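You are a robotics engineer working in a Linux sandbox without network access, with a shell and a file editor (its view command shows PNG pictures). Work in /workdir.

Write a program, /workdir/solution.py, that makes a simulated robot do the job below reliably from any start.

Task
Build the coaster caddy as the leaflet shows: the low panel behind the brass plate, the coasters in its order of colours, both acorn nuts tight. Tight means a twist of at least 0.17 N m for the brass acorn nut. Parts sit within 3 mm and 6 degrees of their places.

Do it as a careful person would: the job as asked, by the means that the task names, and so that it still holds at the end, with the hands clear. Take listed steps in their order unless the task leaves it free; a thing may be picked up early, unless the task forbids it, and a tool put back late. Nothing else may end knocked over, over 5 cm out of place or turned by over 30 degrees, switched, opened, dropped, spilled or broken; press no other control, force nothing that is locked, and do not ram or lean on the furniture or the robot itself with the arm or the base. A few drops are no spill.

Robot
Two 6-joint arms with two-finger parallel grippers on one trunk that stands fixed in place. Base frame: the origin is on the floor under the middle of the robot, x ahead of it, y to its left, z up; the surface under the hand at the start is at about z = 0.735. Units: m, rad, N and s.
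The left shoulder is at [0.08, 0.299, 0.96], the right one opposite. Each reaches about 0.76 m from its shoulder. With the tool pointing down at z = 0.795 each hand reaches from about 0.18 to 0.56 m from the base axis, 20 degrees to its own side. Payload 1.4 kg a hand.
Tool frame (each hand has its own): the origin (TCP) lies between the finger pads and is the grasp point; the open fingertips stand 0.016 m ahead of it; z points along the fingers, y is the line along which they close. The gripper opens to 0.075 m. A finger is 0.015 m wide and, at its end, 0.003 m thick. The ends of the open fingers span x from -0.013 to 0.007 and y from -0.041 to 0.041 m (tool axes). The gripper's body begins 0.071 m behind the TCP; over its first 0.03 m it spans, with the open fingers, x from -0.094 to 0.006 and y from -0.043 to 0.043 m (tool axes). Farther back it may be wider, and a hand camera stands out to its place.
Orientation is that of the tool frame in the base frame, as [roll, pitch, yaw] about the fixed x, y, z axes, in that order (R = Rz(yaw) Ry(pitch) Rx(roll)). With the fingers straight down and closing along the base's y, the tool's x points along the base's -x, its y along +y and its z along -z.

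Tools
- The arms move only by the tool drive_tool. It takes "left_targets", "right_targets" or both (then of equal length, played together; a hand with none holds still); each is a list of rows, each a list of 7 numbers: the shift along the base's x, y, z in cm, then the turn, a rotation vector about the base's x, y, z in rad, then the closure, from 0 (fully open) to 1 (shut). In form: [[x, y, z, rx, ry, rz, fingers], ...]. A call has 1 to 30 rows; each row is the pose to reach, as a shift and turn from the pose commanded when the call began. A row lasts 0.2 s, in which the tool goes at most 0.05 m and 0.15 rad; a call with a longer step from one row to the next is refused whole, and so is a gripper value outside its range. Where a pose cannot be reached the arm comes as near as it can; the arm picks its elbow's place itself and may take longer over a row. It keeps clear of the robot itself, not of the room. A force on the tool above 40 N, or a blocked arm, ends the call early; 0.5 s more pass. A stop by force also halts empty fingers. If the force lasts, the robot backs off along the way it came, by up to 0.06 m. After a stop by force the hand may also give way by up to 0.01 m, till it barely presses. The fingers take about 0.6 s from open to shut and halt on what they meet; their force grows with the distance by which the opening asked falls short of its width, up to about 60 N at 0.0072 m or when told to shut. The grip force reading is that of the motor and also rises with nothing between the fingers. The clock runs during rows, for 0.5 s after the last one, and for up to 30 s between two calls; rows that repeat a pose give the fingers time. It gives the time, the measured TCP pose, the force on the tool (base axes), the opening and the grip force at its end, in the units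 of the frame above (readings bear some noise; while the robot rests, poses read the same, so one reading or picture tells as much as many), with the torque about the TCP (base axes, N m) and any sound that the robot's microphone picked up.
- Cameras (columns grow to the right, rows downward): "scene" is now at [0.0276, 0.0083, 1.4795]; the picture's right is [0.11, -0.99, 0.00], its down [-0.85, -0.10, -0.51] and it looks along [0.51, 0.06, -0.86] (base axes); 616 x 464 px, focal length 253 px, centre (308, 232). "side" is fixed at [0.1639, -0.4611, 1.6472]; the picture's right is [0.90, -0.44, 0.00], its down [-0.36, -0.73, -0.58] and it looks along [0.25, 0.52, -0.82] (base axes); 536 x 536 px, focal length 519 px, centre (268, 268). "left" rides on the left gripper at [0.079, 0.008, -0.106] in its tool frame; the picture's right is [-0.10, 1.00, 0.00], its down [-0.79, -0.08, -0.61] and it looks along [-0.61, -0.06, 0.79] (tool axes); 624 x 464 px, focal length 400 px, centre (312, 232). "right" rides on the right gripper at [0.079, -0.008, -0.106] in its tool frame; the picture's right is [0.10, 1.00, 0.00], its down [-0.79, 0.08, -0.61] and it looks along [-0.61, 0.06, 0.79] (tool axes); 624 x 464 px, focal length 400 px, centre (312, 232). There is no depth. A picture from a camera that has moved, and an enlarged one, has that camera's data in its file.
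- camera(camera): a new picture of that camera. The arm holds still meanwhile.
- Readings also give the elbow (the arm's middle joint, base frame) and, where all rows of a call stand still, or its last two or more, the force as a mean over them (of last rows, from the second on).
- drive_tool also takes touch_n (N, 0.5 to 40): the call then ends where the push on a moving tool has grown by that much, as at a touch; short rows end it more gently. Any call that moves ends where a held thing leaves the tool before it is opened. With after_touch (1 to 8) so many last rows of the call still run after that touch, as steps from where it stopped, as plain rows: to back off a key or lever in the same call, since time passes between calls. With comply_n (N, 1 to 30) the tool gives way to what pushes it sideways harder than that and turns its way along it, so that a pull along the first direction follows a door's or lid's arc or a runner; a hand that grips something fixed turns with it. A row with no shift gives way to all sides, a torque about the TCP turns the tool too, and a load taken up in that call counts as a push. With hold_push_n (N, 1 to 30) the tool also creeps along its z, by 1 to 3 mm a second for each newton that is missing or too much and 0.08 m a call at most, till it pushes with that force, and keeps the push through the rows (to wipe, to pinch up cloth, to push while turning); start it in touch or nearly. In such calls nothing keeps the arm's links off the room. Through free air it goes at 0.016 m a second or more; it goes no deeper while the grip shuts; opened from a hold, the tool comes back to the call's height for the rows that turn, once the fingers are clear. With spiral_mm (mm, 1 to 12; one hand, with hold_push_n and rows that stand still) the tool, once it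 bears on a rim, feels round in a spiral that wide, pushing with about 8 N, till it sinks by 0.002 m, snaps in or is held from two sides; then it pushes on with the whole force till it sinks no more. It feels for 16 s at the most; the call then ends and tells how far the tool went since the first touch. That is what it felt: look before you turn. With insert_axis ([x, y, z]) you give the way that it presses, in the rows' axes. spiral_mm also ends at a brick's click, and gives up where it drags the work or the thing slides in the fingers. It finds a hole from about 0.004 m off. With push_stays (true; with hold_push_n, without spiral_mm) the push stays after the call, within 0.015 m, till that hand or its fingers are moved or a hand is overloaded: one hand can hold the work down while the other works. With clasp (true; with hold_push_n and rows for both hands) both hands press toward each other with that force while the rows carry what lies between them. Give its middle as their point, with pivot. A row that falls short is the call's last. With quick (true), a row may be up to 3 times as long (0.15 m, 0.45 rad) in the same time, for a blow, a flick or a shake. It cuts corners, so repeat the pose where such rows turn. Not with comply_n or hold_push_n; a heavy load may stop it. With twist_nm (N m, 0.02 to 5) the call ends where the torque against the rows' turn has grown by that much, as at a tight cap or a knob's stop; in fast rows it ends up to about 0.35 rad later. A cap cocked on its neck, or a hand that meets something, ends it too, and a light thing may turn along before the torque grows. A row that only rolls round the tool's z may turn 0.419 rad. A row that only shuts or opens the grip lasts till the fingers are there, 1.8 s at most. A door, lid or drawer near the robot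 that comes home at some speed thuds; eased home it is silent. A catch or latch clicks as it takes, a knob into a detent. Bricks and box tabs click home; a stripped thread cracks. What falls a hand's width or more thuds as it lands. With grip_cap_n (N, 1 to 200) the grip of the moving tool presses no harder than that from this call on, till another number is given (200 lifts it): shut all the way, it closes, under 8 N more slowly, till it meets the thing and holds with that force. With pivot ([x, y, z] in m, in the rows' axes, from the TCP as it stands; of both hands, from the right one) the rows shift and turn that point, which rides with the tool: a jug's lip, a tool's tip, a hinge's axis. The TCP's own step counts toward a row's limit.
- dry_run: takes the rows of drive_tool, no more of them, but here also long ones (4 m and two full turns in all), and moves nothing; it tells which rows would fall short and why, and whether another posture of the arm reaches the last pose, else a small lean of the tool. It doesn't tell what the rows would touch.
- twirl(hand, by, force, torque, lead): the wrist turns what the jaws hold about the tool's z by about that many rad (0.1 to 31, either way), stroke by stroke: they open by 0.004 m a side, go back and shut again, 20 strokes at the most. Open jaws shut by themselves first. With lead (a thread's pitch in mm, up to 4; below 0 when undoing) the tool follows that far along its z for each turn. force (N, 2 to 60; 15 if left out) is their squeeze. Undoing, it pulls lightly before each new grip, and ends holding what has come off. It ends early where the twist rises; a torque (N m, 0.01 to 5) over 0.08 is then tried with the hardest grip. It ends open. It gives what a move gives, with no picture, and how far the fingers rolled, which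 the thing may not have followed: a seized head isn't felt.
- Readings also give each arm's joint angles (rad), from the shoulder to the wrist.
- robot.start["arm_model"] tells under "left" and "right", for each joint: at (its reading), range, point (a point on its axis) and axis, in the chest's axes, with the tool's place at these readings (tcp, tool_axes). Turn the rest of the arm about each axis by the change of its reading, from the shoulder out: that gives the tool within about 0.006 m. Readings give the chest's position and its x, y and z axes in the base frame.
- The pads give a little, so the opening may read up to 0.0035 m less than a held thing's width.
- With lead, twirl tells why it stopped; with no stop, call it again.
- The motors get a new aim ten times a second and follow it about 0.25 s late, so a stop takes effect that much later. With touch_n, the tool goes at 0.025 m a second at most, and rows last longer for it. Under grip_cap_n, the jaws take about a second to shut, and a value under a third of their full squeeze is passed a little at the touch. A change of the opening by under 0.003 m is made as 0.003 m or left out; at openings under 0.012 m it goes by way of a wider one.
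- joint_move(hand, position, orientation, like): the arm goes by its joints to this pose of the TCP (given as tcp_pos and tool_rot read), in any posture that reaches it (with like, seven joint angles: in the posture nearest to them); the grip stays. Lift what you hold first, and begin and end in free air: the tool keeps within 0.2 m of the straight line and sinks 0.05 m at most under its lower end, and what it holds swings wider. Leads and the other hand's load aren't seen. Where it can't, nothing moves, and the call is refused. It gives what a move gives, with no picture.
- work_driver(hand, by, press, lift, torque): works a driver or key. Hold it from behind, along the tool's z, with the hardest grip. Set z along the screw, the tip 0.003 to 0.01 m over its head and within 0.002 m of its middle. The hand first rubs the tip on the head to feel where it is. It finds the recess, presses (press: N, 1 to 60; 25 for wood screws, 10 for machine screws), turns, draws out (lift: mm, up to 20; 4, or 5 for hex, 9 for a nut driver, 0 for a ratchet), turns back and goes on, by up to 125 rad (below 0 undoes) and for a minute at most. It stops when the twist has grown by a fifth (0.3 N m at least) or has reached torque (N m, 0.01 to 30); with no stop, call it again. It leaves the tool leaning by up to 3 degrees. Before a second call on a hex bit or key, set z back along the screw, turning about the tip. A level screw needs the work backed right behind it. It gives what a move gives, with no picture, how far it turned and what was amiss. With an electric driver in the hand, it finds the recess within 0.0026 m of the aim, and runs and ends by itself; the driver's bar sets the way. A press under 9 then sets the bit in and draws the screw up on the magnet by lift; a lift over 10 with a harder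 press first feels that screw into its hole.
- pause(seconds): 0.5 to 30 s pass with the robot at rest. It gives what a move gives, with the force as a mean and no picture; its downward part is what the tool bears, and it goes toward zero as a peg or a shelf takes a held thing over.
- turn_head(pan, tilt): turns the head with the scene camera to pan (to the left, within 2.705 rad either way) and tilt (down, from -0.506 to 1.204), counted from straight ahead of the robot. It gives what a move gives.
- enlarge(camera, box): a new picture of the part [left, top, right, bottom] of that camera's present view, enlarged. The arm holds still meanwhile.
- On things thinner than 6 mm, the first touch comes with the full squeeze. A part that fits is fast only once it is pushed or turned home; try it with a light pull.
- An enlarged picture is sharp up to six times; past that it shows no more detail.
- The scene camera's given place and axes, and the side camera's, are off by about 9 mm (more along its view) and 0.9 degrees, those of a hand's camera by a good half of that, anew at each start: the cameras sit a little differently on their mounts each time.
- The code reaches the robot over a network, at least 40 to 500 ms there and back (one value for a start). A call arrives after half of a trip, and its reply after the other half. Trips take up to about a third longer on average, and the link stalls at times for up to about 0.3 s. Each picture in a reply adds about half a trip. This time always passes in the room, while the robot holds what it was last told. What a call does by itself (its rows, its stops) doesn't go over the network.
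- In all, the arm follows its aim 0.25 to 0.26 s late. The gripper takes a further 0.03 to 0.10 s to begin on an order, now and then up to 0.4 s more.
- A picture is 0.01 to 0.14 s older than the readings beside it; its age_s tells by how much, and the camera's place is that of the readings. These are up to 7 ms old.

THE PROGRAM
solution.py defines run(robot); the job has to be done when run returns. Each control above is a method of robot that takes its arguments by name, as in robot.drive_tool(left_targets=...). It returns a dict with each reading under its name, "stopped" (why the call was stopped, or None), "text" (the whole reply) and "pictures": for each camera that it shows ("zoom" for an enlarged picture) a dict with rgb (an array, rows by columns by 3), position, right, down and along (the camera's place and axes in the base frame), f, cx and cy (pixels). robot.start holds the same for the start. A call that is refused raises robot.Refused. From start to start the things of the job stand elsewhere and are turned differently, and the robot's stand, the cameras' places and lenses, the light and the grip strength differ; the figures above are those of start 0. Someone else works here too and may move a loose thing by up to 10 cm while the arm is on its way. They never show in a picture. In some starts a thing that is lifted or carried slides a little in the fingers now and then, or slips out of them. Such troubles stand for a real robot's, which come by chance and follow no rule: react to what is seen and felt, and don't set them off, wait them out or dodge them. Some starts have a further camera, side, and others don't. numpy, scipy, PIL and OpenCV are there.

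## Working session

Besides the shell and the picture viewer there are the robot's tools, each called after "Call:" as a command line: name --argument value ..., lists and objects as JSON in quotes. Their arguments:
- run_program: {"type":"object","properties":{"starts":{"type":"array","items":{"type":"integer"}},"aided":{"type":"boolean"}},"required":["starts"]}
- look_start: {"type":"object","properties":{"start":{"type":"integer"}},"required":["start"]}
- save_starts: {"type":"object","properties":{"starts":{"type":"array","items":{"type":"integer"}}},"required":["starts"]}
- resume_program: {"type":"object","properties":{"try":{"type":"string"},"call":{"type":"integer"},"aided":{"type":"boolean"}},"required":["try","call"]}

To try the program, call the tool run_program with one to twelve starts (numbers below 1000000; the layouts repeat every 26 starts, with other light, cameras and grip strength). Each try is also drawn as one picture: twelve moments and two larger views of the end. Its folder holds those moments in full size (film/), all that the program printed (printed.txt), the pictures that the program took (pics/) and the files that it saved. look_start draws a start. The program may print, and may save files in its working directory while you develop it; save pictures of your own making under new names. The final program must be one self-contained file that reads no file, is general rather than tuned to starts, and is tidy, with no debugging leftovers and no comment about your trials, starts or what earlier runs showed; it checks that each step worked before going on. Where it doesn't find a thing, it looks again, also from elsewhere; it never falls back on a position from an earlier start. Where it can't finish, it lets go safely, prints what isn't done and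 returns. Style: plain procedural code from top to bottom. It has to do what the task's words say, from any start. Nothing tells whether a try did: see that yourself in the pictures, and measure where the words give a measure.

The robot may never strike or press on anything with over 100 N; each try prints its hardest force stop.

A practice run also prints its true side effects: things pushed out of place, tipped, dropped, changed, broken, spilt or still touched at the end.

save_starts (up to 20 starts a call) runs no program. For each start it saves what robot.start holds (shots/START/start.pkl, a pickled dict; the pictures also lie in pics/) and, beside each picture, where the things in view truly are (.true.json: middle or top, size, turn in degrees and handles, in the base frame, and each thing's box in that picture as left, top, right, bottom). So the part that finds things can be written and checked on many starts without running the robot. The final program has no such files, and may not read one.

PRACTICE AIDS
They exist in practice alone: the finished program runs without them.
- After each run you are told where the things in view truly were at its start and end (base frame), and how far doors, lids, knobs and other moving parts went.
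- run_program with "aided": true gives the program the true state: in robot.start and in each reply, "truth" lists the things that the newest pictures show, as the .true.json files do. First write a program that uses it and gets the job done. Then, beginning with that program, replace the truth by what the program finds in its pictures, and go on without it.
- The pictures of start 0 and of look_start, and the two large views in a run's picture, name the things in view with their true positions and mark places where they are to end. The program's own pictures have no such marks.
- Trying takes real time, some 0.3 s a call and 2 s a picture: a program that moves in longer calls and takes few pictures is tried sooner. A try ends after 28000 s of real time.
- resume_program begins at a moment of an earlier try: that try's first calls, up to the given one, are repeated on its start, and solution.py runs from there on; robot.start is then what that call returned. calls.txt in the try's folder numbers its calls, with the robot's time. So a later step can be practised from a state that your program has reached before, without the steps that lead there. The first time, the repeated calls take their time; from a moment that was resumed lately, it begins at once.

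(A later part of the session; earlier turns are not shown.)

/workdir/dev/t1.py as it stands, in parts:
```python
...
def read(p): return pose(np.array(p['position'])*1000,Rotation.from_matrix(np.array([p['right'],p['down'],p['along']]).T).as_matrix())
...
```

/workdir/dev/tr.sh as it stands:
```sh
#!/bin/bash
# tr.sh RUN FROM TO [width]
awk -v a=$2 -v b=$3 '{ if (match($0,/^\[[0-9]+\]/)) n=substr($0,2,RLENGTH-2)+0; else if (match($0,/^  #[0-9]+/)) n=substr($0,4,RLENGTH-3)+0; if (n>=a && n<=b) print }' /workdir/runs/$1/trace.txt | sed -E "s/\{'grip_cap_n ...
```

```bash
cd /workdir; cat src/p1_shapes.py
```

```text
"""Builds the coaster caddy with both arms.

Lengths are millimetres and poses are 4 x 4 matrices. The working frame is that of the
project board: its origin lies on the middle of the mat, x away from the robot, z up.
Every thing is a model of convex solids whose edges are fitted to the pictures.
"""
import itertools
from types import SimpleNamespace as Record

import cv2
import numpy as np
from scipy.linalg import block_diag
from scipy.spatial import ConvexHull
from scipy.spatial.transform import Rotation


# ---------------------------------------------------------------- poses

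def unit(v):
    return v / np.maximum(np.linalg.norm(v, axis=-1, keepdims=True), 1e-12)


def pose(position=(0, 0, 0), axes=np.eye(3)):
    T = np.eye(4)
    T[:3, :3], T[:3, 3] = axes, position
    return T


def upright(x=0, y=0, z=0, yaw=0):
    """A pose that is turned about the vertical only (degrees)."""
    return pose((x, y, z), Rotation.from_euler("z", yaw, degrees=True).as_matrix())


def tool_pose(position, yaw, pitch):
    """Fingers down, then leaning ahead by pitch, then turned by yaw (degrees)."""
    return pose(position, Rotation.from_euler("ZY", [yaw, 180 - pitch], degrees=True).as_matrix())


def heading(T):
    """The yaw of an upright thing or of a leaning tool, in degrees."""
    return np.degrees(np.arctan2(-T[0, 1], T[1, 1]))


def inverse(T):
    return pose(-T[:3, :3].T @ T[:3, 3], T[:3, :3].T)


def apply(T, points):
    return points @ np.swapaxes(T[..., :3, :3], -1, -2) + (T[:3, 3] if T.ndim == 2 else T[:, None, :3, 3])


def motion(step):
    """The pose, or the poses, given by a shift and a rotation vector."""
    step = np.asarray(step, float)
    T = np.zeros(step.shape[:-1] + (4, 4))
    T[..., :3, :3] = Rotation.from_rotvec(step[..., 3:]).as_matrix()
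    T[..., :3, 3], T[..., 3, 3] = step[..., :3], 1
    return T


def between(A, B):
    """Shift and rotation vector from pose A to pose B, in the axes of A."""
    T = inverse(A) @ B
    return np.r_[T[:3, 3], Rotation.from_matrix(T[:3, :3]).as_rotvec()]


def apart(A, B, lever=60):
    """How far two poses are apart, a turn counting by what it does at the lever's end."""
    step = between(A, B)
    return max(np.linalg.norm(step[:3]), lever * np.linalg.norm(step[3:]))


def spread(shift, turn):
    """Covariance of a pose from its deviations in mm and degrees."""
    return np.diag(np.r_[np.ones(3) * shift, np.radians(np.ones(3) * turn)] ** 2 + 1e-12)


def place_of(thing):
    return thing.pose if thing.parent is None else place_of(thing.parent) @ thing.pose


def put(thing, T, parent):
    """Sets a thing at T, from now on riding with parent."""
    thing.parent = parent
    thing.pose = T if parent is None else inverse(place_of(parent)) @ T


def rides_with(thing, other):
    return thing is not None and (thing is other or rides_with(thing.parent, other))


# ---------------------------------------------------------------- models

(MAT, WALNUT, BRASS, PINE, TAN, RED, BLACK, GREEN, WINE, HOLE, PAPER, TABLE, FINGER, ROBOT,
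 UNKNOWN, LINE) = range(16)
TOP_COLOURS = np.array([
    [165, 185, 172], [72, 58, 49], [125, 95, 33], [195, 154, 104], [150, 105, 48], [111, 59, 53],
    [55, 53, 50], [65, 92, 67], [90, 51, 45], [15, 10, 8], [194, 199, 183], [165, 135, 93],
    [50, 50, 47], [50, 50, 47], [153, 138, 110], [0, 0, 0]], float)
SIDE_COLOURS = np.array([
    [92, 74, 48], [48, 37, 27], [105, 85, 30], [97, 80, 50], [100, 70, 29], [73, 36, 29],
    [30, 26, 18], [33, 40, 21], [46, 23, 14], [15, 10, 8], [194, 199, 183], [157, 130, 93],
    [36, 35, 29], [36, 35, 29], [153, 138, 110], [0, 0, 0]], float)

ROD_Y, ROD_TOP, FLOOR, RIB_TOP = 93.4, 157.0, 10.0, 23.5
END_HEIGHT, SHOULDER, GROOVE_X = 125.0, 66.0, 50.6
SLOT_PITCH, HANDLE_HEIGHT, BLOCK_HEIGHT = 26.0, 12.0, 10.0
NUT_SEAT, THREAD_LENGTH, THREAD_PITCH = FLOOR + END_HEIGHT + HANDLE_HEIGHT, 6.0, 1.0


def solid(corners, material, rounding=0.5):
    """A convex solid with its face planes and, for each edge, its ends and both face normals."""
    corners = np.array(corners, float)
    hull = ConvexHull(corners)
    planes, face = np.unique(hull.equations.round(6) + 0.0, axis=0, return_inverse=True)
    face = face.ravel()
    edges = [(*corners[np.delete(hull.simplices[i], k)], planes[face[i], :3], planes[face[j], :3])
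             for i, around in enumerate(hull.neighbors) for k, j in enumerate(around)
             if face[i] < face[j]]
    return Record(corners=corners, planes=planes, edges=edges, rounding=rounding,
                  materials=np.full(len(planes), material), low=corners.min(0), high=corners.max(0))


def box(xs, ys, zs, material, rounding=0.5):
    return solid(list(itertools.product(xs, ys, zs)), material, rounding)


def lifted(outline, axis, level):
    return np.insert(np.array(outline, float), axis, level, axis=1)


def prism(outline, axis, levels, material, rounding=0.5):
    return solid(np.concatenate([lifted(outline, axis, h) for h in levels]), material, rounding)


def circle(radius, count, centre=(0, 0)):
    angles = (np.arange(count) + 0.5) * 2 * np.pi / count
    return centre + radius * np.c_[np.cos(angles), np.sin(angles)]


def painted(outline, axis, level, facing, inner, outer):
    """The border of a patch of colour on a face."""
    points, normal = lifted(outline, axis, level), np.eye(3)[axis] * facing
    if np.cross(points[1] - points[0], points[2] - points[1]) @ normal < 0:
        points = points[::-1]
    return [(a, b, normal, inner, outer) for a, b in zip(points, np.roll(points, -1, 0))]


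def depth_in(solids, points):
    """How far each point lies outside the nearest solid; below zero inside."""
    return np.min([(points @ s.planes[:, :3].T + s.planes[:, 3]).max(1) for s in solids], axis=0)


def shape(solids, marks=(), plain=(), length=5.0):
    """A model: its solids, and its edges and marks cut into short pieces. Plain solids give none."""
    lines = [(a, b, n1, n2, s.rounding, -1, -1) for s in solids for a, b, n1, n2 in s.edges]
    lines += [(np.array(a), np.array(b), n, n, 0, inner, outer) for a, b, n, inner, outer in marks]
    rows = []
    for a, b, *rest in lines:
        count = max(1, round(np.linalg.norm(b - a) / length))
        rows += [np.hstack([a + (b - a) * (k + 0.5) / count, (b - a) / (2 * count), *rest])
                 for k in range(count)]
    rows, every = np.reshape(rows, (-1, 15)), [*solids, *plain]
    middle, n1, n2 = rows[:, :3], rows[:, 6:9], rows[:, 9:12]
    cosine = (n1 * n2).sum(1, keepdims=True)
    over = [middle + 0.3 * (a + unit(a * cosine - b)) for a, b in ((n1, n2), (n2, n1))]
    rows = rows[(rows[:, 13] >= 0) | (np.minimum(*[depth_in(every, p) for p in over]) > 0)]
    corners = np.concatenate([s.corners for s in every])
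    return Record(solids=every, low=corners.min(0), high=corners.max(0), middle=rows[:, :3],
                  half=rows[:, 3:6], n1=rows[:, 6:9], n2=rows[:, 9:12], rounding=rows[:, 12:13],
                  paint=rows[:, 13:15].astype(int))


def board_shape():
    """The cutting mat with its grid, back rail, label and the holders of the parts."""
    solids = [box((-175, 175), (-370, 370), (-9, 0), MAT, 0),
              box((168.7, 175), (-370, 370), (0, 23.8), PINE, 0)]
    for s in (-1, 1):
        solids += [box((5.4, 74.6), (y + s * 4.1, y + s * 9.4), (0, 15.5), PINE, 0)
                   for y in 150 + 37 * np.arange(6)]
        solids += [box((-4.8, 64.8), (y + s * 9, y + s * 14.6), (0, 13.5), PINE, 0) for y in (-170, -240)]
        solids += [box((x + s * 4.3, x + s * 9.5), (185.4, 304.6), (0, 11.3), PINE, 0) for x in (-45, -100)]
        solids += [box((-114.8, -65.2), (s * 60 - 214.8, s * 60 - 205.2), (0, BLOCK_HEIGHT), PINE, 0)]
    xs, ys, up = -167.49 + 25.39 * np.arange(13), -353.85 + 25.41 * np.arange(29), np.eye(3)[2]
    grid = [((x, ys[0], 0), (x, ys[-1], 0), up, LINE, MAT) for x in xs]
    grid += [((xs[0], y, 0), (160, y, 0), up, LINE, MAT) for y in ys]
    return shape(solids, grid, [box((-165, -131), (-76, 76), (-1, 0.3), PAPER),
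                                box((-200, 300), (-450, 450), (-40, -9), TABLE)], length=8)


def base_shape():
    sides = [-84.5, *[(k - 2.5) * SLOT_PITCH + s * 3.7 for k in range(6) for s in (-1, 1)], 84.5]
    solids = [box((-62, 62), (-112, 112), (0, FLOOR), WALNUT, 2)]
    solids += [box((-45.5, 45.5), sides[k:k + 2], (FLOOR, RIB_TOP), WALNUT, 0.1) for k in range(0, 14, 2)]
    solids += [prism(circle(2.92, 16, (0, y)), 2, (FLOOR, ROD_TOP), BRASS, 0.8) for y in (-ROD_Y, ROD_Y)]
    return shape(solids, plain=[box((-63.5, -62), (-30, 30), (1, FLOOR), BRASS)])


def end_shape():
    """Grooves on the +y face, star on the -y face."""
    top = [(-43.2, SHOULDER), (43.2, SHOULDER), (16.2, END_HEIGHT), (-16.2, END_HEIGHT)]
    solids = [prism(top, 1, (-8, 8), WALNUT, 2.7), box((-47.3, 47.3), (-8, 8), (0, SHOULDER), WALNUT, 1.4),
              prism(circle(26.45, 24, (0, 48)), 1, (-8.6, -8), TAN, 0.1)]
    for s in (-1, 1):
        solids += [box((s * 47.3, s * 53.9), (-8, 3.4), (0, SHOULDER), WALNUT, 1.4),
                   box((s * 53.9, s * 60), (-8, 8), (0, SHOULDER), WALNUT, 1.4)]
    return shape(solids, painted(circle(3.68, 10), 2, END_HEIGHT, 1, HOLE, WALNUT))


def panel_shape(height):
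    sheet = box((-3, 3), (-89.5, 89.5), (0, height), TAN, 1.2)
    sheet.materials[np.abs(sheet.planes[:, 0]) < 0.5] = WINE
    return shape([sheet])


def coaster_shape(colour):
    outline = [(32 * sx + 13 * np.cos(a), 45 + 32 * sz + 13 * np.sin(a))
               for k, (sx, sz) in enumerate([(1, 1), (-1, 1), (-1, -1), (1, -1)])
               for a in (k + np.linspace(0, 1, 5)) * np.pi / 2]
    rings = [line for s in (-1, 1) for radius, inner, outer in ((34.4, TAN, colour), (30.8, colour, TAN))
             for line in painted(circle(radius, 36, (0, 45)), 1, 3 * s, s, inner, outer)]
    return shape([prism(outline, 1, (-3, 3), colour, 0.9)], rings)


def handle_shape():
    solids = [box((-13, 13), ys, (0, HANDLE_HEIGHT), material, 0.5)
              for ys, material in (((-108, -58.7), WALNUT), ((-58.7, 58.7), RED), ((58.7, 108), WALNUT))]
    return shape(solids, [line for y in (-ROD_Y, ROD_Y)
                          for line in painted(circle(4.17, 10, (0, y)), 2, HANDLE_HEIGHT, 1, HOLE, WALNUT)])


def nut_shape():
    profile = [(11.8, 0), (12.35, 0.6), (12.35, 10.6), (11.6, 11.9), (10.4, 14.9), (7.9, 17.4), (4.8, 19), (2, 19.7)]
    return shape([solid(np.concatenate([lifted(circle(r, 24), 2, z) for r, z in profile]), BRASS, 0)])


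# Sections of a finger in the tool frame: z, x of its near and far edge, y of its outer and inner face.
FINGER_SECTIONS = np.array([
    [15.0, 5.42, -5.13, 2.91, 0.09], [7.2, 5.47, -13.38, 4.31, 0.19], [-5.8, 5.46, -23.88, 6.6, 0.39],
    [-12.8, 5.81, -30.49, 7.72, 0.94], [-19.8, 5.96, -36.56, 10.52, 1.29], [-27.8, 5.98, -44.1, 13.87, 1.86],
    [-37.8, 5.97, -55, 18.09, 1], [-47.8, 5.86, -75, 22.4, 1], [-71, 6, -88, 30, 1]])


def finger_shape(side):
    cuts = [[(near, side * outer, z), (near, side * inner, z), (far, side * inner, z)]
            for z, near, far, outer, inner in FINGER_SECTIONS]
    slabs = [solid(a + b, FINGER, 0) for a, b in zip(cuts, cuts[1:])]
    return shape(slabs[:6], plain=slabs[6:], length=2.5)


def gripper_shape():
    return shape([], plain=[box((-94, 6), (-43, 43), (-101, -71), ROBOT),
                            prism(circle(32, 8, (-44, 0)), 2, (-200, -101), ROBOT),
                            box((-15, 60), (-8, 8), (-140, -120), ROBOT)])


def link_shape(length):
    return shape([], plain=[prism(circle(45, 8), 2, (-35, length + 35), ROBOT)])


def new_thing(name, model, T=np.eye(4), parent=None):
    return Record(name=name, shape=model, pose=T, parent=parent)


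def kit():
    """The board and the parts that it has holders for."""
    end = end_shape()
    things = [new_thing("board", board_shape()), new_thing("base", base_shape()),
              new_thing("right end", end, upright(30, -240)), new_thing("left end", end, upright(30, -170)),
              new_thing("tall panel", panel_shape(64), upright(-45, 245)),
              new_thing("low panel", panel_shape(36), upright(-100, 245)),
              new_thing("handle", handle_shape(), upright(-90, -210, BLOCK_HEIGHT))]
    things += [new_thing(f"coaster {k}", coaster_shape(BLACK), upright(40, 150 + 37 * k)) for k in range(6)]
    return {thing.name: thing for thing in things}
```

```bash
cd /workdir/dev; ./tr.sh 016_start53 515 560 200; ls ../runs/016_start53 | head -50
```

```text
 #515 t1128.0 r3 F[-0.2, -0.7, -1.0] Mz-0.01 gap 23.9 58.3 
 #516 t1130.3 r29 {'twist_nm': 0.15} F[3.7, 0.9, 1.6] Mz-0.04 gap 23.9 57.8 stopped in row 5 (right hand): the torque grew by the amount asked; the commanded pose is now the measured one ['stopped in 
 #517 t1131.7 r3 F[-0.4, 1.0, 0.3] Mz0.0 gap 33.8 0.0 
[518] look board:161/0.96 base:8/0.50 right nut:32/0.66 rel [-0.28 -0.06 -0.17 -0.02 -0.01 -0.75] base [1.02 0.4 0.51]
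 #519 t1134.5 r7 F[2.7, 0.4, 0.8] Mz0.02 gap 33.8 0.1 
 #520 t1135.9 r3 F[-0.5, -0.8, 0.2] Mz0.01 gap 23.8 58.1 
 #521 t1137.2 r3 F[-1.5, -1.7, -0.3] Mz0.01 gap 23.8 58.2 
 #522 t1138.4 r3 F[-1.5, -0.7, 0.7] Mz0.05 gap 23.8 57.7 
 #523 t1139.7 r3 F[0.9, -0.2, 3.2] Mz0.06 gap 23.8 57.6 
 #524 t1140.9 r3 F[2.8, 0.1, 2.5] Mz0.13 gap 23.8 57.8 
 #525 t1142.2 r3 F[1.6, 1.3, 1.8] Mz0.2 gap 23.8 57.7 
 #526 t1143.4 r3 F[2.3, 0.7, 3.4] Mz0.12 gap 23.8 57.7 
 #527 t1144.7 r3 F[3.2, 1.1, 0.8] Mz0.19 gap 23.8 58.1 
 #528 t1145.9 r3 F[3.1, 0.6, 3.0] Mz0.18 gap 23.8 58.5 
 #529 t1147.2 r3 F[-0.2, -1.1, -0.5] Mz0.24 gap 23.8 58.0 
 #530 t1148.4 r3 F[1.7, 0.7, 1.1] Mz0.31 gap 23.8 58.3 
 #531 t1149.7 r3 F[-0.5, -1.8, 0.5] Mz0.31 gap 23.8 58.4 
 #532 t1150.9 r3 F[0.9, -0.1, 0.9] Mz0.38 gap 23.8 58.0 
 #533 t1152.2 r3 F[1.2, 0.8, 1.2] Mz0.43 gap 23.8 58.4 
[533] WRENCH True
 #534 t1153.4 r3 F[0.9, 0.5, 0.8] Mz0.01 gap 33.8 0.1 
[535] look board:67/0.85 base:57/0.61 right nut:35/0.74 rel [-0.17 0.04 -0.75 -0.02 -0.01 -0.51] base [0.8 0.53 0.45]
 #536 t1155.9 r5 F[-1.8, -1.5, -1.2] Mz-0.02 gap 33.8 0.0 
[536] -> err [-0.34 0.05 1.6 0. -0.18 0. ]
[536] TIGHT right nut
[536] PLAN left nut r at [-2. -4. 19.] yaw 60 pitch 25 goal [-108. -10. 0.] 0 cost 0.52 room 8.0 drop 0
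 #537 t1172.6 r14 F[1.3, 0.6, -0.1] Mz0.01 gap 33.8 0.1 
[539] look board:323/0.78 base:48/0.65 left nut:50/0.82 rel base [0.49 0.69 0.56]
 #540 t1175.6 r3 F[-0.1, -0.1, 0.7] Mz-0.05 gap 33.8 0.0 
[540] -> err [-1.08 -1.26 -0.79 0.01 0.14 0.1 ]
 #541 t1177.0 r4 F[0.2, -0.3, 0.6] Mz0.0 gap 33.8 0.0 
[541] -> err [1.41 -1.25 0.35 -0. 0.16 0.08]
 #542 t1178.1 r2 F[1.5, -0.7, -0.1] Mz0.0 gap 33.8 0.1 
[542] -> err [1.22 1.27 0.83 0.04 -0.23 -0.18]
 #543 t1179.5 r3 F[-0.5, 0.4, 0.1] Mz0.0 gap 23.6 57.7 
 #544 t1182.4 r11 F[0.4, -0.3, -1.7] Mz-0.01 gap 23.6 58.4 
[544] -> err [0.9 0.29 1.58 -0.2 0.22 0.08]
[544] TAKE left nut True
[544] PUT_ASIDE False
[544] PUT_ASIDE False
 #545 t1190.3 r16 {'touch_n': 6} F[-0.6, -0.1, 0.2] Mz0.01 gap 23.6 57.9 
[545] -> err [-1.01 -0.13 -1.93 -0.04 0.02 0.02]
 #546 t1191.6 r3 F[1.6, 0.1, -0.7] Mz0.01 gap 31.5 0.0 
 #547 t1193.1 r4 F[-0.8, 0.1, -0.2] Mz-0.01 gap 31.5 0.0 
[547] -> err [0.23 0.53 0.36 0.33 -0.19 -0.05]
 #548 t1197.3 r17 F[0.1, 0.0, -0.3] Mz-0.02 gap 31.5 0.0 
[548] real 3161 {'drive_tool': (349, 2496), 'turn_head': (1, 1), 'camera': (132, 229), 'enlarge': (66, 122)} cpu 222
calls.txt
film
film.png
log.pkl
o_0035.jpg
o_0036.jpg
o_0037.jpg
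o_0038.jpg
o_0041.jpg
o_0051.jpg
o_0055.jpg
o_0063.jpg
o_0070.jpg
o_0077.jpg
o_0081.jpg
o_0089.jpg
o_0097.jpg
o_0106.jpg
o_0110.jpg
o_0118.jpg
o_0125.jpg
o_0131.jpg
o_0135.jpg
o_0145.jpg
o_0149.jpg
o_0156.jpg
o_0162.jpg
o_0166.jpg
o_0175.jpg
o_0179.jpg
o_0186.jpg
o_0192.jpg
o_0196.jpg
o_0206.jpg
o_0210.jpg
o_0219.jpg
o_0223.jpg
o_0232.jpg
o_0236.jpg
o_0244.jpg
o_0248.jpg
o_0257.jpg
o_0261.jpg
o_0269.jpg
o_0273.jpg
o_0282.jpg
o_0286.jpg
o_0296.jpg
o_0300.jpg
o_0309.jpg
```

```bash
cd /workdir/dev; for r in 53 55 59 61 63 69; do echo "== $r"; awk '/TAKE (right|left) end True/{p=1} /INSERT/{if(p)print; p=0} p' ../runs/016_start$r/trace.txt | grep -E "^\[|F\[" | awk '/ENTER/{q=1;c=0} q{print; c++; if(c>7)q=0}' | sed -E "s/\{'grip_cap_n': [0-9]+\}//; s/  +/ /g; s/\[ /[/g; s/look board.*rel/look rel/" | cut -c1-110; done
```

```text
== 53
[57] ENTER True
 #58 t128.0 r3 F[1.4, 0.2, -0.5] Mz0.05 gap 16.0 12.9 
[58] -> rel [-1.58 0.4 135.17 -0.14 0.15 0.07]
 #59 t129.6 r5 F[2.7, 1.1, -0.7] Mz-0.01 gap 16.0 13.4 
[59] -> rel [5.71 -0.28 119.88 0.02 -2.03 -1.17]
 #60 t130.7 r2 F[0.1, 0.6, -2.2] Mz-0.01 gap 16.0 13.1 
[60] -> rel [2.63 0.46 126.43 0.11 -1.3 -0.76]
[63] look rel [-1.38 0.32 127.69 0.05 1.43 -0.66] base [-0.19 0.24 -0.03] grip [-2.65 0.04 -1.04 0.02 3.07 -0.
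[112] ENTER True
 #113 t239.4 l3 F[0.9, -1.3, -0.1] Mz0.03 gap 16.0 13.2 
[113] -> rel [0.95 -0.22 135.46 0.02 0.28 -0.08]
 #114 t241.1 l5 F[0.0, -0.3, 7.2] Mz0.01 gap 16.0 12.5 
[114] -> rel [-14.31 0.99 124.97 0.04 3.25 0.28]
 #115 t242.3 l3 F[-1.0, 0.9, -1.4] Mz-0.01 gap 16.0 13.1 
[115] -> rel [-3.9 0.54 131.28 -0.03 1.09 0.06]
[118] look rel [0.51 0.84 133.43 0.17 -2.52 -0.15] base [-1.01 0.18 0.21] grip [-1.7 -0.04 -2.42 0.04 3.66 -0.
== 55
[55] ENTER True
 #56 t137.1 r3 F[1.0, 0.2, 1.7] Mz0.01 gap 16.0 12.8 
[56] -> rel [-1.24 0.52 134.48 0.26 0.05 -0.14]
 #57 t138.8 r5 F[0.9, -0.7, 7.8] Mz0.01 gap 16.0 12.4 
[57] -> rel [19.47 2.07 129.85 0.57 -4.74 -0.58]
 #58 t140.2 r3 F[-0.8, -0.1, -2.3] Mz0.03 gap 16.0 12.5 
[58] -> rel [4.04 -0.09 137.98 0.13 -1.72 -0.24]
[61] look rel [-1.19 -0.18 139.3 0.02 2.48 -0. ] base [-1.23 -0.81 -0.6 ] grip [-0.42 0.06 -1.02 0.09 4.52 0.2
[112] ENTER True
 #113 t259.8 r3 F[1.5, 0.2, 0.4] Mz0.02 gap 16.0 13.1 
[113] -> rel [-0.94 -0.09 133.94 0.33 -0.32 -0.14]
 #114 t261.5 r5 F[0.2, -0.2, -0.8] Mz0.03 gap 16.0 12.4 
[114] -> rel [-1. 0.77 117.14 0.07 -0.13 -0.04]
 #115 t263.9 r8 F[0.5, 0.5, -0.6] Mz0.0 gap 16.0 12.9 
[115] -> rel [-0.63 0.37 79.79 0.18 -0.31 -0.02]
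 #116 t266.0 r7 F[0.0, 1.1, 0.0] Mz0.02 gap 16.0 12.5 
[161] ENTER True
 #162 t357.2 l3 F[1.5, -0.6, -0.5] Mz-0.02 gap 16.0 13.0 
[162] -> rel [0.41 0.08 134.53 0.1 0.36 0.08]
 #163 t358.9 l5 F[-0.8, 0.6, -0.1] Mz0.01 gap 16.0 12.3 
[163] -> rel [-1.85 0.17 117.74 0.13 1.05 0.41]
 #164 t361.2 l8 F[-0.1, 0.7, -1.1] Mz0.04 gap 16.0 12.5 
[164] -> rel [0.22 1.02 81.85 0.13 0.26 0.17]
 #165 t363.6 l8 F[0.8, -1.3, -0.2] Mz0.02 gap 16.0 12.5 
== 59
[55] ENTER True
 #56 t127.0 r3 F[0.8, 0.9, 2.0] Mz-0.01 gap 16.0 11.2 
[56] -> rel [-0.9 -0.31 134.4 0.04 -0.39 -0.08]
 #57 t128.7 r5 F[-0.7, 0.5, 5.1] Mz-0.01 gap 16.0 11.4 
[57] -> rel [11.46 1.37 123.85 0.31 -2.7 -0.45]
 #58 t129.9 r3 F[-0.4, -0.1, -1.9] Mz0.03 gap 16.0 11.5 
[58] -> rel [1.49 0.25 129.84 0.02 -0.68 -0.1 ]
[61] look rel [-1.05 -0.25 131.4 0.1 0.89 -0.02] base [0.15 -0.11 -0.04] grip [-0.5 -0.06 -0.69 -0.08 2.02 0.0
[112] ENTER True
 #113 t235.0 l3 F[1.3, -1.1, 2.3] Mz-0.01 gap 16.0 11.5 
[113] -> rel [1.06 0.03 133.79 0.16 0.17 -0.22]
 #114 t236.6 l5 F[0.6, -0.4, -0.8] Mz-0.01 gap 16.0 10.9 
[114] -> rel [-2.7 0.5 118.1 0.16 0.92 0.47]
 #115 t238.8 l8 F[0.6, -0.3, -0.4] Mz0.01 gap 16.0 10.7 
[115] -> rel [0.99 0.42 81.69 0.09 0.47 0.22]
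 #116 t241.1 l8 F[0.7, 0.9, 1.3] Mz0.01 gap 16.0 11.7 
== 61
[55] ENTER True
 #56 t123.8 r3 F[1.4, 1.0, 3.1] Mz0.03 gap 15.9 12.4 
[56] -> rel [-0.91 -0.05 134.11 0.21 -0.42 -0.05]
 #57 t125.4 r5 F[0.4, 1.1, -0.5] Mz0.01 gap 15.9 12.2 
[57] -> rel [3.53 0.53 116.98 0.14 -1.23 -0.22]
 #58 t127.6 r8 F[-0.1, -1.0, -1.4] Mz0.03 gap 15.9 12.8 
[58] -> rel [-1.08 0.55 80.44 0.1 -0.2 0.02]
 #59 t129.6 r7 F[0.1, 0.7, -0.4] Mz-0.01 gap 15.9 12.4 
[104] ENTER True
 #105 t221.6 l3 F[1.7, -0.3, -0.3] Mz-0.02 gap 15.9 13.1 
[105] -> rel [1.2 0.4 134.52 -0.16 0.03 -0.32]
 #106 t223.2 l5 F[0.2, 0.5, 8.0] Mz-0.02 gap 15.9 12.0 
[106] -> rel [-18.78 2.91 126.63 0.55 4.32 0.48]
 #107 t224.3 l3 F[0.0, 0.0, -2.5] Mz0.02 gap 15.9 12.6 
[107] -> rel [-3.5 0.38 133.57 0.08 1.25 0.28]
[110] look rel [0.57 -0.52 137.34 -0.13 -1.27 0.4 ] base [-0.02 -0.08 -0.04] grip [-1.86 -0.04 -4.21 -0.07 2.9
== 63
[55] ENTER True
 #56 t130.8 r2 F[1.9, 1.3, 2.1] Mz0.01 gap 15.9 13.8 
[56] -> rel [-1.06 -0.54 133.96 -0.14 -0.38 -0.03]
 #57 t132.4 r5 F[0.5, -0.1, -0.3] Mz-0.02 gap 15.9 13.7 
[57] -> rel [5.68 0.14 118.13 0.19 -1.92 -0.36]
 #58 t134.6 r8 F[0.7, 0.4, -0.4] Mz0.02 gap 15.9 13.4 
[58] -> rel [-1.31 1.37 80.48 0.05 -0.01 -0.13]
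 #59 t136.6 r7 F[2.2, 0.4, -0.5] Mz-0.03 gap 15.9 13.0 
[106] ENTER True
 #107 t227.2 l3 F[1.3, -1.1, 1.7] Mz-0.05 gap 15.9 13.6 
[107] -> rel [0.78 -0.78 134.36 -0.05 0.34 -0.07]
 #108 t228.8 l5 F[-0.8, 1.1, -1.4] Mz0.0 gap 15.9 13.9 
[108] -> rel [-3.88 0.81 118.85 0.31 1.48 0.56]
 #109 t231.0 l8 F[0.7, -0.2, -0.2] Mz0.04 gap 15.9 13.5 
[109] -> rel [1.84 1.1 80.68 0.28 -0.05 -0.17]
 #110 t233.0 l7 F[2.1, 0.5, 0.5] Mz-0.01 gap 15.9 14.5 
== 69
[57] ENTER True
 #58 t139.2 r2 F[1.9, 1.6, 0.3] Mz0.01 gap 16.0 12.1 
[58] -> rel [-1.52 0.04 134.24 -0.08 -0.05 -0.08]
 #59 t140.8 r5 F[0.4, -0.7, -2.0] Mz0.02 gap 16.0 12.0 
[59] -> rel [-1.22 0.14 116.27 0.04 -0.42 -0.13]
 #60 t143.0 r8 F[1.2, 1.5, -0.1] Mz0.01 gap 16.0 12.3 
[60] -> rel [-1.6 0.02 81.05 0.03 0.01 -0.01]
 #61 t145.2 r8 F[-0.4, -0.5, -1.1] Mz-0.01 gap 16.0 11.9 
[107] ENTER True
 #108 t240.4 l2 F[-0.4, 1.0, -1.1] Mz0.0 gap 16.0 11.8 
[108] -> rel [1.21 -0.27 135.52 0.05 0.06 0.22]
 #109 t242.0 l5 F[1.6, 0.0, -0.4] Mz-0.02 gap 16.0 11.8 
[109] -> rel [-4.24 0.48 119.66 0.09 1.39 -0.09]
 #110 t243.0 l2 F[-0.1, 1.2, -2.2] Mz0.02 gap 16.0 11.6 
[110] -> rel [-2.71 0.13 125.65 -0.06 0.99 -0.06]
[113] look rel [0.69 -0.28 126.45 -0.2 -0.83 0.01] base [-0.03 0.02 0.03] grip [0.61 -0.29 -0.41 -0.22 2.43 -0
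```

```bash
cd /workdir/dev; cat > a1.py <<'E'
import re,glob
for fn in sorted(glob.glob('../runs/01[56]_start*/trace.txt')):
    L=open(fn).read().split('\n'); cur=None; seq=[]
    for l in L:
        m=re.search(r'TAKE (.*) True',l)
        if m: cur=m.group(1); seq=[]
        if cur and cur.endswith('end'):
            m=re.search(r'(->|look).* rel \[(.*?)\]',l)
            if m:
                v=[float(x) for x in m.group(2).split()]
                seq.append(('L' if m.group(1)=='look' else '')+'%.1f/%.1f'%(v[0],v[2]-147))
            if 'ENTER' in l:
                print(fn.split('/')[2][-2:],cur[0],' '.join(seq[2:]),l.split()[-1]); seq=[]
E
python3 a1.py
```

```text
t0 r L-0.8/5.2 -0.7/2.3 2.8/-0.9 L3.0/0.2 2.4/8.1 -0.3/3.1 -0.9/-6.6 True
t0 l L0.6/6.9 0.3/2.6 0.2/-4.8 True
17 r L-1.4/5.5 0.9/2.9 -0.5/-6.4 True
17 l L0.1/6.3 -0.0/2.8 -0.2/-5.0 True
t2 r L-1.8/7.1 -0.6/2.1 0.1/-6.4 True
t2 l L-0.2/7.5 0.5/0.4 -0.3/-4.6 True
24 r L-1.8/5.5 0.3/2.6 -0.2/-5.5 True
24 l L0.6/4.3 -0.4/2.4 -0.8/-5.9 True
t4 r L-1.2/6.2 -0.7/2.6 -0.5/-5.6 True
t4 l L2.0/3.6 -0.9/4.3 0.7/-7.1 True
t4 l L0.9/6.6 0.4/2.9 -0.6/-3.8 -0.8/-11.2 True
t5 r L-2.2/6.3 0.7/2.1 1.0/-5.3 True
t5 l L0.5/4.3 -0.1/3.7 -4.5/-1.2 L-5.0/-0.3 -1.9/4.8 1.4/3.0 1.2/-5.6 True
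53 r L-0.7/8.6 0.9/1.1 -0.9/-5.5 True
53 l L1.3/5.1 -0.7/2.1 0.3/-5.1 True
55 r L-1.0/6.0 0.6/2.7 -0.1/-6.5 True
55 r L-0.5/8.7 0.3/2.1 0.6/-6.3 True
55 l L0.8/4.3 -0.3/4.1 0.0/-4.2 True
58 r L-1.2/5.1 1.8/4.3 -0.3/-6.9 True
58 l L1.0/3.9 -0.3/3.6 0.5/-6.3 True
58 l 0.1/-11.0 L1.0/-9.5 -13.5/-18.2 0.8/-12.6 L1.1/-10.7 -9.9/-17.5 5.6/-11.1 L0.9/-9.1 -8.8/-18.1 5.9/-12.6 L0.9/-10.6 6.4/15.8 L0.4/20.4 0.3/6.9 L-0.4/7.2 0.9/2.0 -6.4/-1.4 L-4.4/0.2 -1.9/5.5 1.2/1.8 -4.1/0.2 L-2.3/1.2 0.2/7.9 0.1/3.7 -6.8/0.2 L-4.8/1.2 -0.5/7.1 -0.1/3.0 -8.0/0.6 L-7.3/1.7 0.4/5.5 -0.5/4.1 -6.7/1.6 L-6.5/2.3 -0.3/7.1 -3.5/4.2 -9.2/1.6 L-8.9/2.4 0.4/6.4 -0.4/5.3 -9.2/2.1 L-8.8/2.7 -1.8/6.0 -2.8/5.3 -10.2/2.7 L-9.3/3.6 -0.6/6.6 -2.2/5.6 -8.7/2.2 L-8.7/2.2 0.8/5.0 -0.4/4.1 -8.4/0.7 L-8.6/1.0 False
59 r L0.4/4.9 1.0/4.2 0.0/-7.1 True
59 l L1.1/6.4 -0.2/4.9 0.6/-7.2 True
60 r L-1.0/8.3 -0.5/0.4 -0.3/-5.5 True
60 l L0.4/6.8 0.7/1.8 -0.1/-4.8 True
61 r L0.4/6.5 -0.5/2.8 -0.8/-7.1 True
61 l L-0.3/6.9 0.6/1.9 0.5/-4.7 True
63 r L-1.6/6.3 -0.2/4.1 -0.4/-7.6 True
63 l L1.1/8.0 0.4/2.6 0.0/-6.5 True
64 r L-1.8/5.2 0.8/3.4 2.1/-0.8 L1.3/0.4 0.8/6.9 -1.8/1.7 -0.1/-4.4 True
64 l L1.1/4.8 0.2/1.9 -0.6/-4.7 True
67 r L-1.2/7.6 -0.3/1.1 0.5/-5.1 True
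67 l L0.4/5.2 -0.8/3.7 1.1/-7.1 True
69 r L-0.5/8.4 -1.1/0.2 0.1/-3.1 0.2/-8.4 True
69 l 1.0/6.3 L0.7/6.4 0.2/1.7 -0.2/-3.6 -0.3/-8.2 True
76 r L-1.1/7.3 -0.6/4.0 1.1/-6.4 True
76 l L1.3/4.9 -0.8/2.7 -0.7/-4.7 True
```

```bash
cd /workdir/dev; for r in 55 59 60 61 63 64 67 69 76; do echo "== $r"; awk '/TAKE handle True/{p=1} /INSERT/{if(p)print; p=0} p' ../runs/016_start$r/trace.txt | awk '/ENTER/{q=1} q' | grep -E "^\[" | sed -E "s/  +/ /g; s/\[ /[/g; s/look board.*rel/L/; s/^\[[0-9]+\]//; s/-> rel//" | awk '{printf "%s %s %s %s | ", $1,$2,$3,$4} END{print ""}' | cut -c1-220; done; for r in 55 61 76; do awk '/TIGHT left nut/{p=1} p' ../runs/016_start$r/trace.txt | grep -E "^\[" | grep -oE "^\[[0-9]+\]|tall panel:[0-9/.]+|travel failed|low panel:[0-9/.]+" | tr '\n' ' '; echo; done
```

```text
== 55
ENTER True   | [-0.8 2.75 5.74 1.11 | [-0.44 0.79 10.47 0.38 | L [0.32 0.11 10.35 | [0.19 -0.35 1.65 -0.06 | -> err [0.7 0.24 | L [0.29 0.18 -0.54 | INSERT handle True [0.29 | 
== 59
ENTER True   | [-0.43 3.09 7.75 1.48 | [-0.82 1.66 11.43 0.89 | L [-0.62 0.21 10.94 | [-0.17 1.23 7.51 0.18 | [-0.03 0.19 13.5 0.01 | L [0.14 -0.26 13.43 | [0.51 -1.74 2.78 -0.31 | [0.37 0.13 1.01 -0.26 | -> err [0.43 -0
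== 60
ENTER True   | [1.2 0.4 5.11 0.17 | [0.72 1.47 3.79 0.63 | [0.5 1.71 3.75 0.88 | -> err [-6.32 -1.25 | L [0.62 0.61 4.59 | INSERT handle True [0.62 | TAKE handle True  | L [-1.14 -1.14 39.15 | [1.11 -0.23 28.72 0.18 | L 
== 61
ENTER True   | [-0.33 -0.26 3.19 -0.1 | [-0.42 -0.99 2.58 -0.5 | [0.1 -1.03 -0.03 -0.4 | -> err [3.54 1.37 | L [-0.11 -0.28 -0.14 | INSERT handle True [-0.11 | 
== 63
ENTER True   | [-0.24 0.47 0.76 0.33 | -> err [-0.81 0.41 | L [-0.64 0.39 0.2 | INSERT handle True [-0.64 | 
== 64
ENTER True   | [1.26 -0. 5.07 0.03 | [0.98 1.1 4.1 0.37 | [0.46 2. 3.73 0.71 | -> err [-1.9 -1.4 | L [0.17 0.95 4.73 | INSERT handle True [0.17 | TAKE handle True  | L [-0.96 -1.3 40.33 | [0.56 -0.45 29.05 -0.06 | L [0.2
== 67
ENTER True   | [0.66 0.51 5.2 0.41 | [-0.03 2.36 2.5 1.13 | [0.29 1.71 2.6 0.84 | -> err [-1.07 -1.27 | L [-0.38 0.81 0.36 | INSERT handle True [-0.38 | 
== 69
ENTER True   | [-0.04 1.97 7.66 0.55 | [-0.33 1.51 13.28 0.38 | L [0.58 0.13 13.4 | [0.83 -0.2 4.66 -0.19 | [0.1 1.08 3.7 0.45 | [0.05 1.56 3.29 0.74 | -> err [8.28 0.38 | L [0.9 0.28 4.88 | INSERT handle True [0.9 | TAK
== 76
ENTER True   | [0.52 0.34 3.01 0.18 | [0.13 0.25 0.43 0.18 | -> err [0.05 0.02 | L [-0.64 0.29 0.44 | INSERT handle True [-0.64 | 
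[710] [712] tall panel:1/0.00 low panel:46/0.98 [713] tall panel:1/0.00 [714] tall panel:0/0.00 [716] tall panel:2/1.00 [718] tall panel:0/0.00 [720] tall panel:9/0.89 [723] tall panel:1/1.00 [723] travel failed [725] tall panel:4/1.00 [726] [726] 
[640] [642] tall panel:0/0.00 low panel:48/0.98 [643] tall panel:0/0.00 [644] tall panel:0/0.00 [646] tall panel:0/0.00 [646] travel failed [648] tall panel:6/1.00 [651] tall panel:0/0.00 [653] tall panel:0/0.00 [655] tall panel:6/0.83 [656] [656] 
[610] [612] tall panel:1/0.00 low panel:50/1.00 [613] tall panel:0/0.00 [614] tall panel:1/0.00 [617] tall panel:0/0.00 [617] travel failed [619] tall panel:6/1.00 [622] tall panel:0/0.00 [624] tall panel:0/0.00 [626] tall panel:6/0.83 [627] [627] 
```

```bash
cd /workdir; cat src/p2_vision.py | sed -n 1,255p | grep -nE "^def |^[A-Z_]+ =" ; sed -n '/^def grid_steps/,/^def sweep/p;/^def sweep/,/^$/p' src/p2_vision.py; cat dev/ksim.py
```

```text
5:EDGE_WORTH = 0.4  # neighbouring pieces of an edge err alike, so each counts for less than one measurement
8:def new_view(picture, eye):
15:def to_pixels(view, points):
20:def project(view, points):
24:def colour_of(material, light):
28:def cast(view, pixels, things):
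52:def facing_edges(thing, origin):
69:def subset(record, chosen):
73:def expected_edges(view, things, used):
104:def find_edges(view, e, reach):
127:def edge_slopes(view, e, things, frames):
141:def fit(views, things, used, free, rounds=6, first_reach=14):
180:def tones(colours):
186:def pixel_grid(low, high, count):
191:def tone_image(view, blur, hiding):
200:def likeness(view, layers, points, expected):
210:def rough_fit(view, things, hiding, frame, covariance, seed=0):
230:def sweep(view, things, used, frame, steps, blur):
249:def span(limit, step):
253:def grid_steps(x=(0,), y=(0,), z=(0,), roll=(0,), pitch=(0,), yaw=(0,)):
def sweep(view, things, used, frame, steps, blur):
    """How well the edges of the used things would match the picture after each step of the frame."""
    e, T = expected_edges(view, things, used), place_of(frame)
    if len(e.point) < 8:
        return np.zeros(len(steps))
    e, scores = subset(e, slice(None, None, 1 + len(e.point) // 150)), []
    image = cv2.GaussianBlur(tones(view.image), (0, 0), blur)
    for some in np.array_split(steps, 1 + len(steps) // 5000):
        moves = T @ motion(some) @ inverse(T)
        moves = np.linalg.inv(moves) if rides_with(view.eye, frame) else moves
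        pixels = to_pixels(view, apply(inverse(place_of(view.eye)) @ moves, e.point))
        inner, outer = [cv2.remap(image, (pixels + s * 2 * blur * e.across).astype(np.float32), None,
                                  cv2.INTER_LINEAR, borderMode=cv2.BORDER_REPLICATE) for s in (-1, 1)]
        change = outer - inner
        size = np.maximum(np.linalg.norm(change, axis=2), 0.6 * np.linalg.norm(e.tones, axis=1))
        scores.append(((change * unit(e.tones)).sum(2) / size).sum(1) / (len(e.point) + 20))
    return np.concatenate(scores)

def grid_steps(x=(0,), y=(0,), z=(0,), roll=(0,), pitch=(0,), yaw=(0,)):
    """Every combination of the given shifts and turns (degrees)."""
    return np.array(list(itertools.product(x, y, z, roll, pitch, yaw))) * np.repeat([1, np.pi / 180], 3)
"""kinematic simulator: python3 ksim.py RUN [seed] [from-part]"""
import sys,pickle,glob,time,copy,numpy as np
import sol as S
from sol import *
np.set_printoptions(precision=1,suppress=True,linewidth=200)
class Refused(Exception):pass
class Fake:
    Refused=Refused
    def __init__(s,cell):
        s.cell=cell;s.cmd={a.name:a.read.copy() for a in cell.arms};s.gap={a.name:a.gap for a in cell.arms};s.width=None;s.t=0;s.least=999;s.nut=None;s.twist=0;s.thing=99;s.rows=0
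    def reply(s,stopped=None):
        r={'stopped':stopped,'text':''}
        for a in s.cell.arms:
            T=s.cmd[a.name];r[a.name+'_tcp_pos']=T[:3,3]/1000;r[a.name+'_tool_rot']=Rotation.from_matrix(T[:3,:3]).as_euler('xyz')
            r[a.name+'_finger_gap']=s.gap[a.name]/1000;r[a.name+'_ft_torque']=[0,0,s.twist]
        return r
    def pause(s,seconds): return s.reply()
    def drive_tool(s,**k):
        a=s.cell.arms['right_targets' in k];rows=np.array(k[a.name+'_targets']);T0=s.cmd[a.name];last=T0
        s.t+=.2*len(rows)+.7;other=present_spheres(other_arm(s.cell,a));stopped=None
        for r in rows:
            T=pose(T0[:3,3]+10*r[:3],Rotation.from_rotvec(r[3:6]).as_matrix()@T0[:3,:3]);d=between(last,T)
            assert np.linalg.norm(d[:3])<50 and np.linalg.norm(d[3:])<.15,('long row',d)
            j=solve_joints(a.side,inverse(a.shoulder)@T);assert j is not None and joint_room(j)>-.01,'reach'
            s.least=min(s.least,room_between(arm_spheres(a,j,hand_spheres(a.gap,a.load)),other))
            if s.nut is not None and rows[-1,6]==1: s.nut+=np.degrees((last[:3,:3]@d[3:])[2])/360
            last=T
            if s.nut is not None and s.nut<0 and 'twist_nm' in k: stopped='twist';break
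        s.twist=max(0,-s.nut*10) if s.nut is not None else 0
        s.cmd[a.name]=last;s.gap[a.name]=s.width if rows[-1,6]==1 else 75*(1-rows[-1,6])
        return s.reply(stopped)
def stub(cell,views,loose=()):
    for f,_ in loose: f.pose=f.pose.copy()
    return Record(count={t.name:100 for t in everything(cell)},share={t.name:.9 for t in everything(cell)})
S.refine=stub;S.hand_view=lambda *a:None;S.scene_view=lambda *a:None
def desc(p):
    if not p: return 'NONE'
    g=p.grip;z=g[:3,2];y=g[:3,1]
    yaw=np.degrees(np.arctan2(-y[0],y[1]));pit=np.degrees(np.arctan2(z@[np.cos(np.radians(yaw)),np.sin(np.radians(yaw)),0],-z[2]))
    return f"{p.arm.name[0]}{g[:3,3].round().astype(int)}y{yaw:.0f}p{pit:.0f}c{p.cost:.1f}r{p.room:.0f}"+('' if p.way.mouth else f'->{p.goal[:2,3].round()}')
LOG=[]
def wrap(name,f):
    fn=getattr(S,name)
    def w(*a,**k):
        r=fn(*a,**k);x=f(r,*a,**k)
        if x: LOG.append(x)
        return r
    setattr(S,name,w)
wrap('plan_part',lambda r,*a:desc(r))
wrap('travel',lambda r,cell,arm,T:None if r else f'travel-fail {arm.name[0]}{T[:3,3].round()}')
wrap('park',lambda r,cell,arm:None if r else f'park-fail {arm.name[0]}')
wrap('straight',lambda r,cell,arm,T,**k:None if r else f'straight-fail {arm.name[0]}{T[:3,3].round()}')
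wrap('viewpoints',lambda r,*a:f'views{len(r)}' if len(r)<3 else None)
wrap('watch',lambda r,*a:None if len(r)==2 else 'NO-WATCH')
wrap('plan_strokes',lambda r,*a:r and f'strokes {r.arm.name[0]} p{r.pitch} m{r.middle} s{r.stroke}')
wrap('insert',lambda r,*a:None if r else 'INSERT-FAIL')
wrap('take',lambda r,*a:None if r else 'TAKE-FAIL')
wrap('set_down',lambda r,cell,arm,spots:f'down{cell.robot.cmd[arm.name][0,3]*0+arm.hand.pose[:2,3].round()}' if r else 'DOWN-FAIL')
S.find=lambda *a:LOG.append('find')
def load(run,seed):
    cell=pickle.load(open(glob.glob(f'/workdir/runs/{run}/state*ready.pkl')[0],'rb'))
    if seed:
        rng=np.random.default_rng(seed);b=cell.things['base']
        b.pose=b.pose@upright(*rng.normal(0,5,2),0,rng.normal(0,2))
    cell.robot=Fake(cell);return cell
def go(cell,first=None,verbose=True):
    R=cell.robot;seats=assembly();on=first is None
    for name,seat in seats.items():
        th=cell.things[name];on=on or name==first
        if not on:
            put(th,place_of(cell.things['base'])@raised(seat,-6*name.endswith('nut')),cell.things['base']);continue
        R.width=handling(name).width;R.least=999;t=R.t;c=time.process_time();LOG.clear()
        try:
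            S.fit_part(cell,th,seat)
            if name.endswith('nut'): R.nut=6;S.tighten(cell,th);R.nut=None
        except Unfinished as e:
            LOG.append('UNFINISHED '+str(e));R.nut=None
            for a in cell.arms: a.load=None
            put(th,place_of(cell.things['base'])@seat,cell.things['base'])
        bad=any(k in x for x in LOG for k in('fail','FAIL','NO','UNF','views'))
        if verbose or bad: print(f'{name[:14]:14} t{R.t-t:.0f} cpu{time.process_time()-c:.0f} arms{R.least:.0f}',' '.join(LOG).replace('  ',' ').replace('[ ','[').replace('[ ','[')[:150])
if __name__=='__main__':
    for run in sys.argv[1].split(','):
        cell=load('015_start'+run,int(sys.argv[2]) if len(sys.argv)>2 else 0)
        print('==',run,'stand',cell.body.pose[:3,3],'nuts',[cell.things[n].pose[:3,3] for n in('right nut','left nut')])
        go(cell,sys.argv[3] if len(sys.argv)>3 else None,False);print('total',round(cell.robot.t))
```

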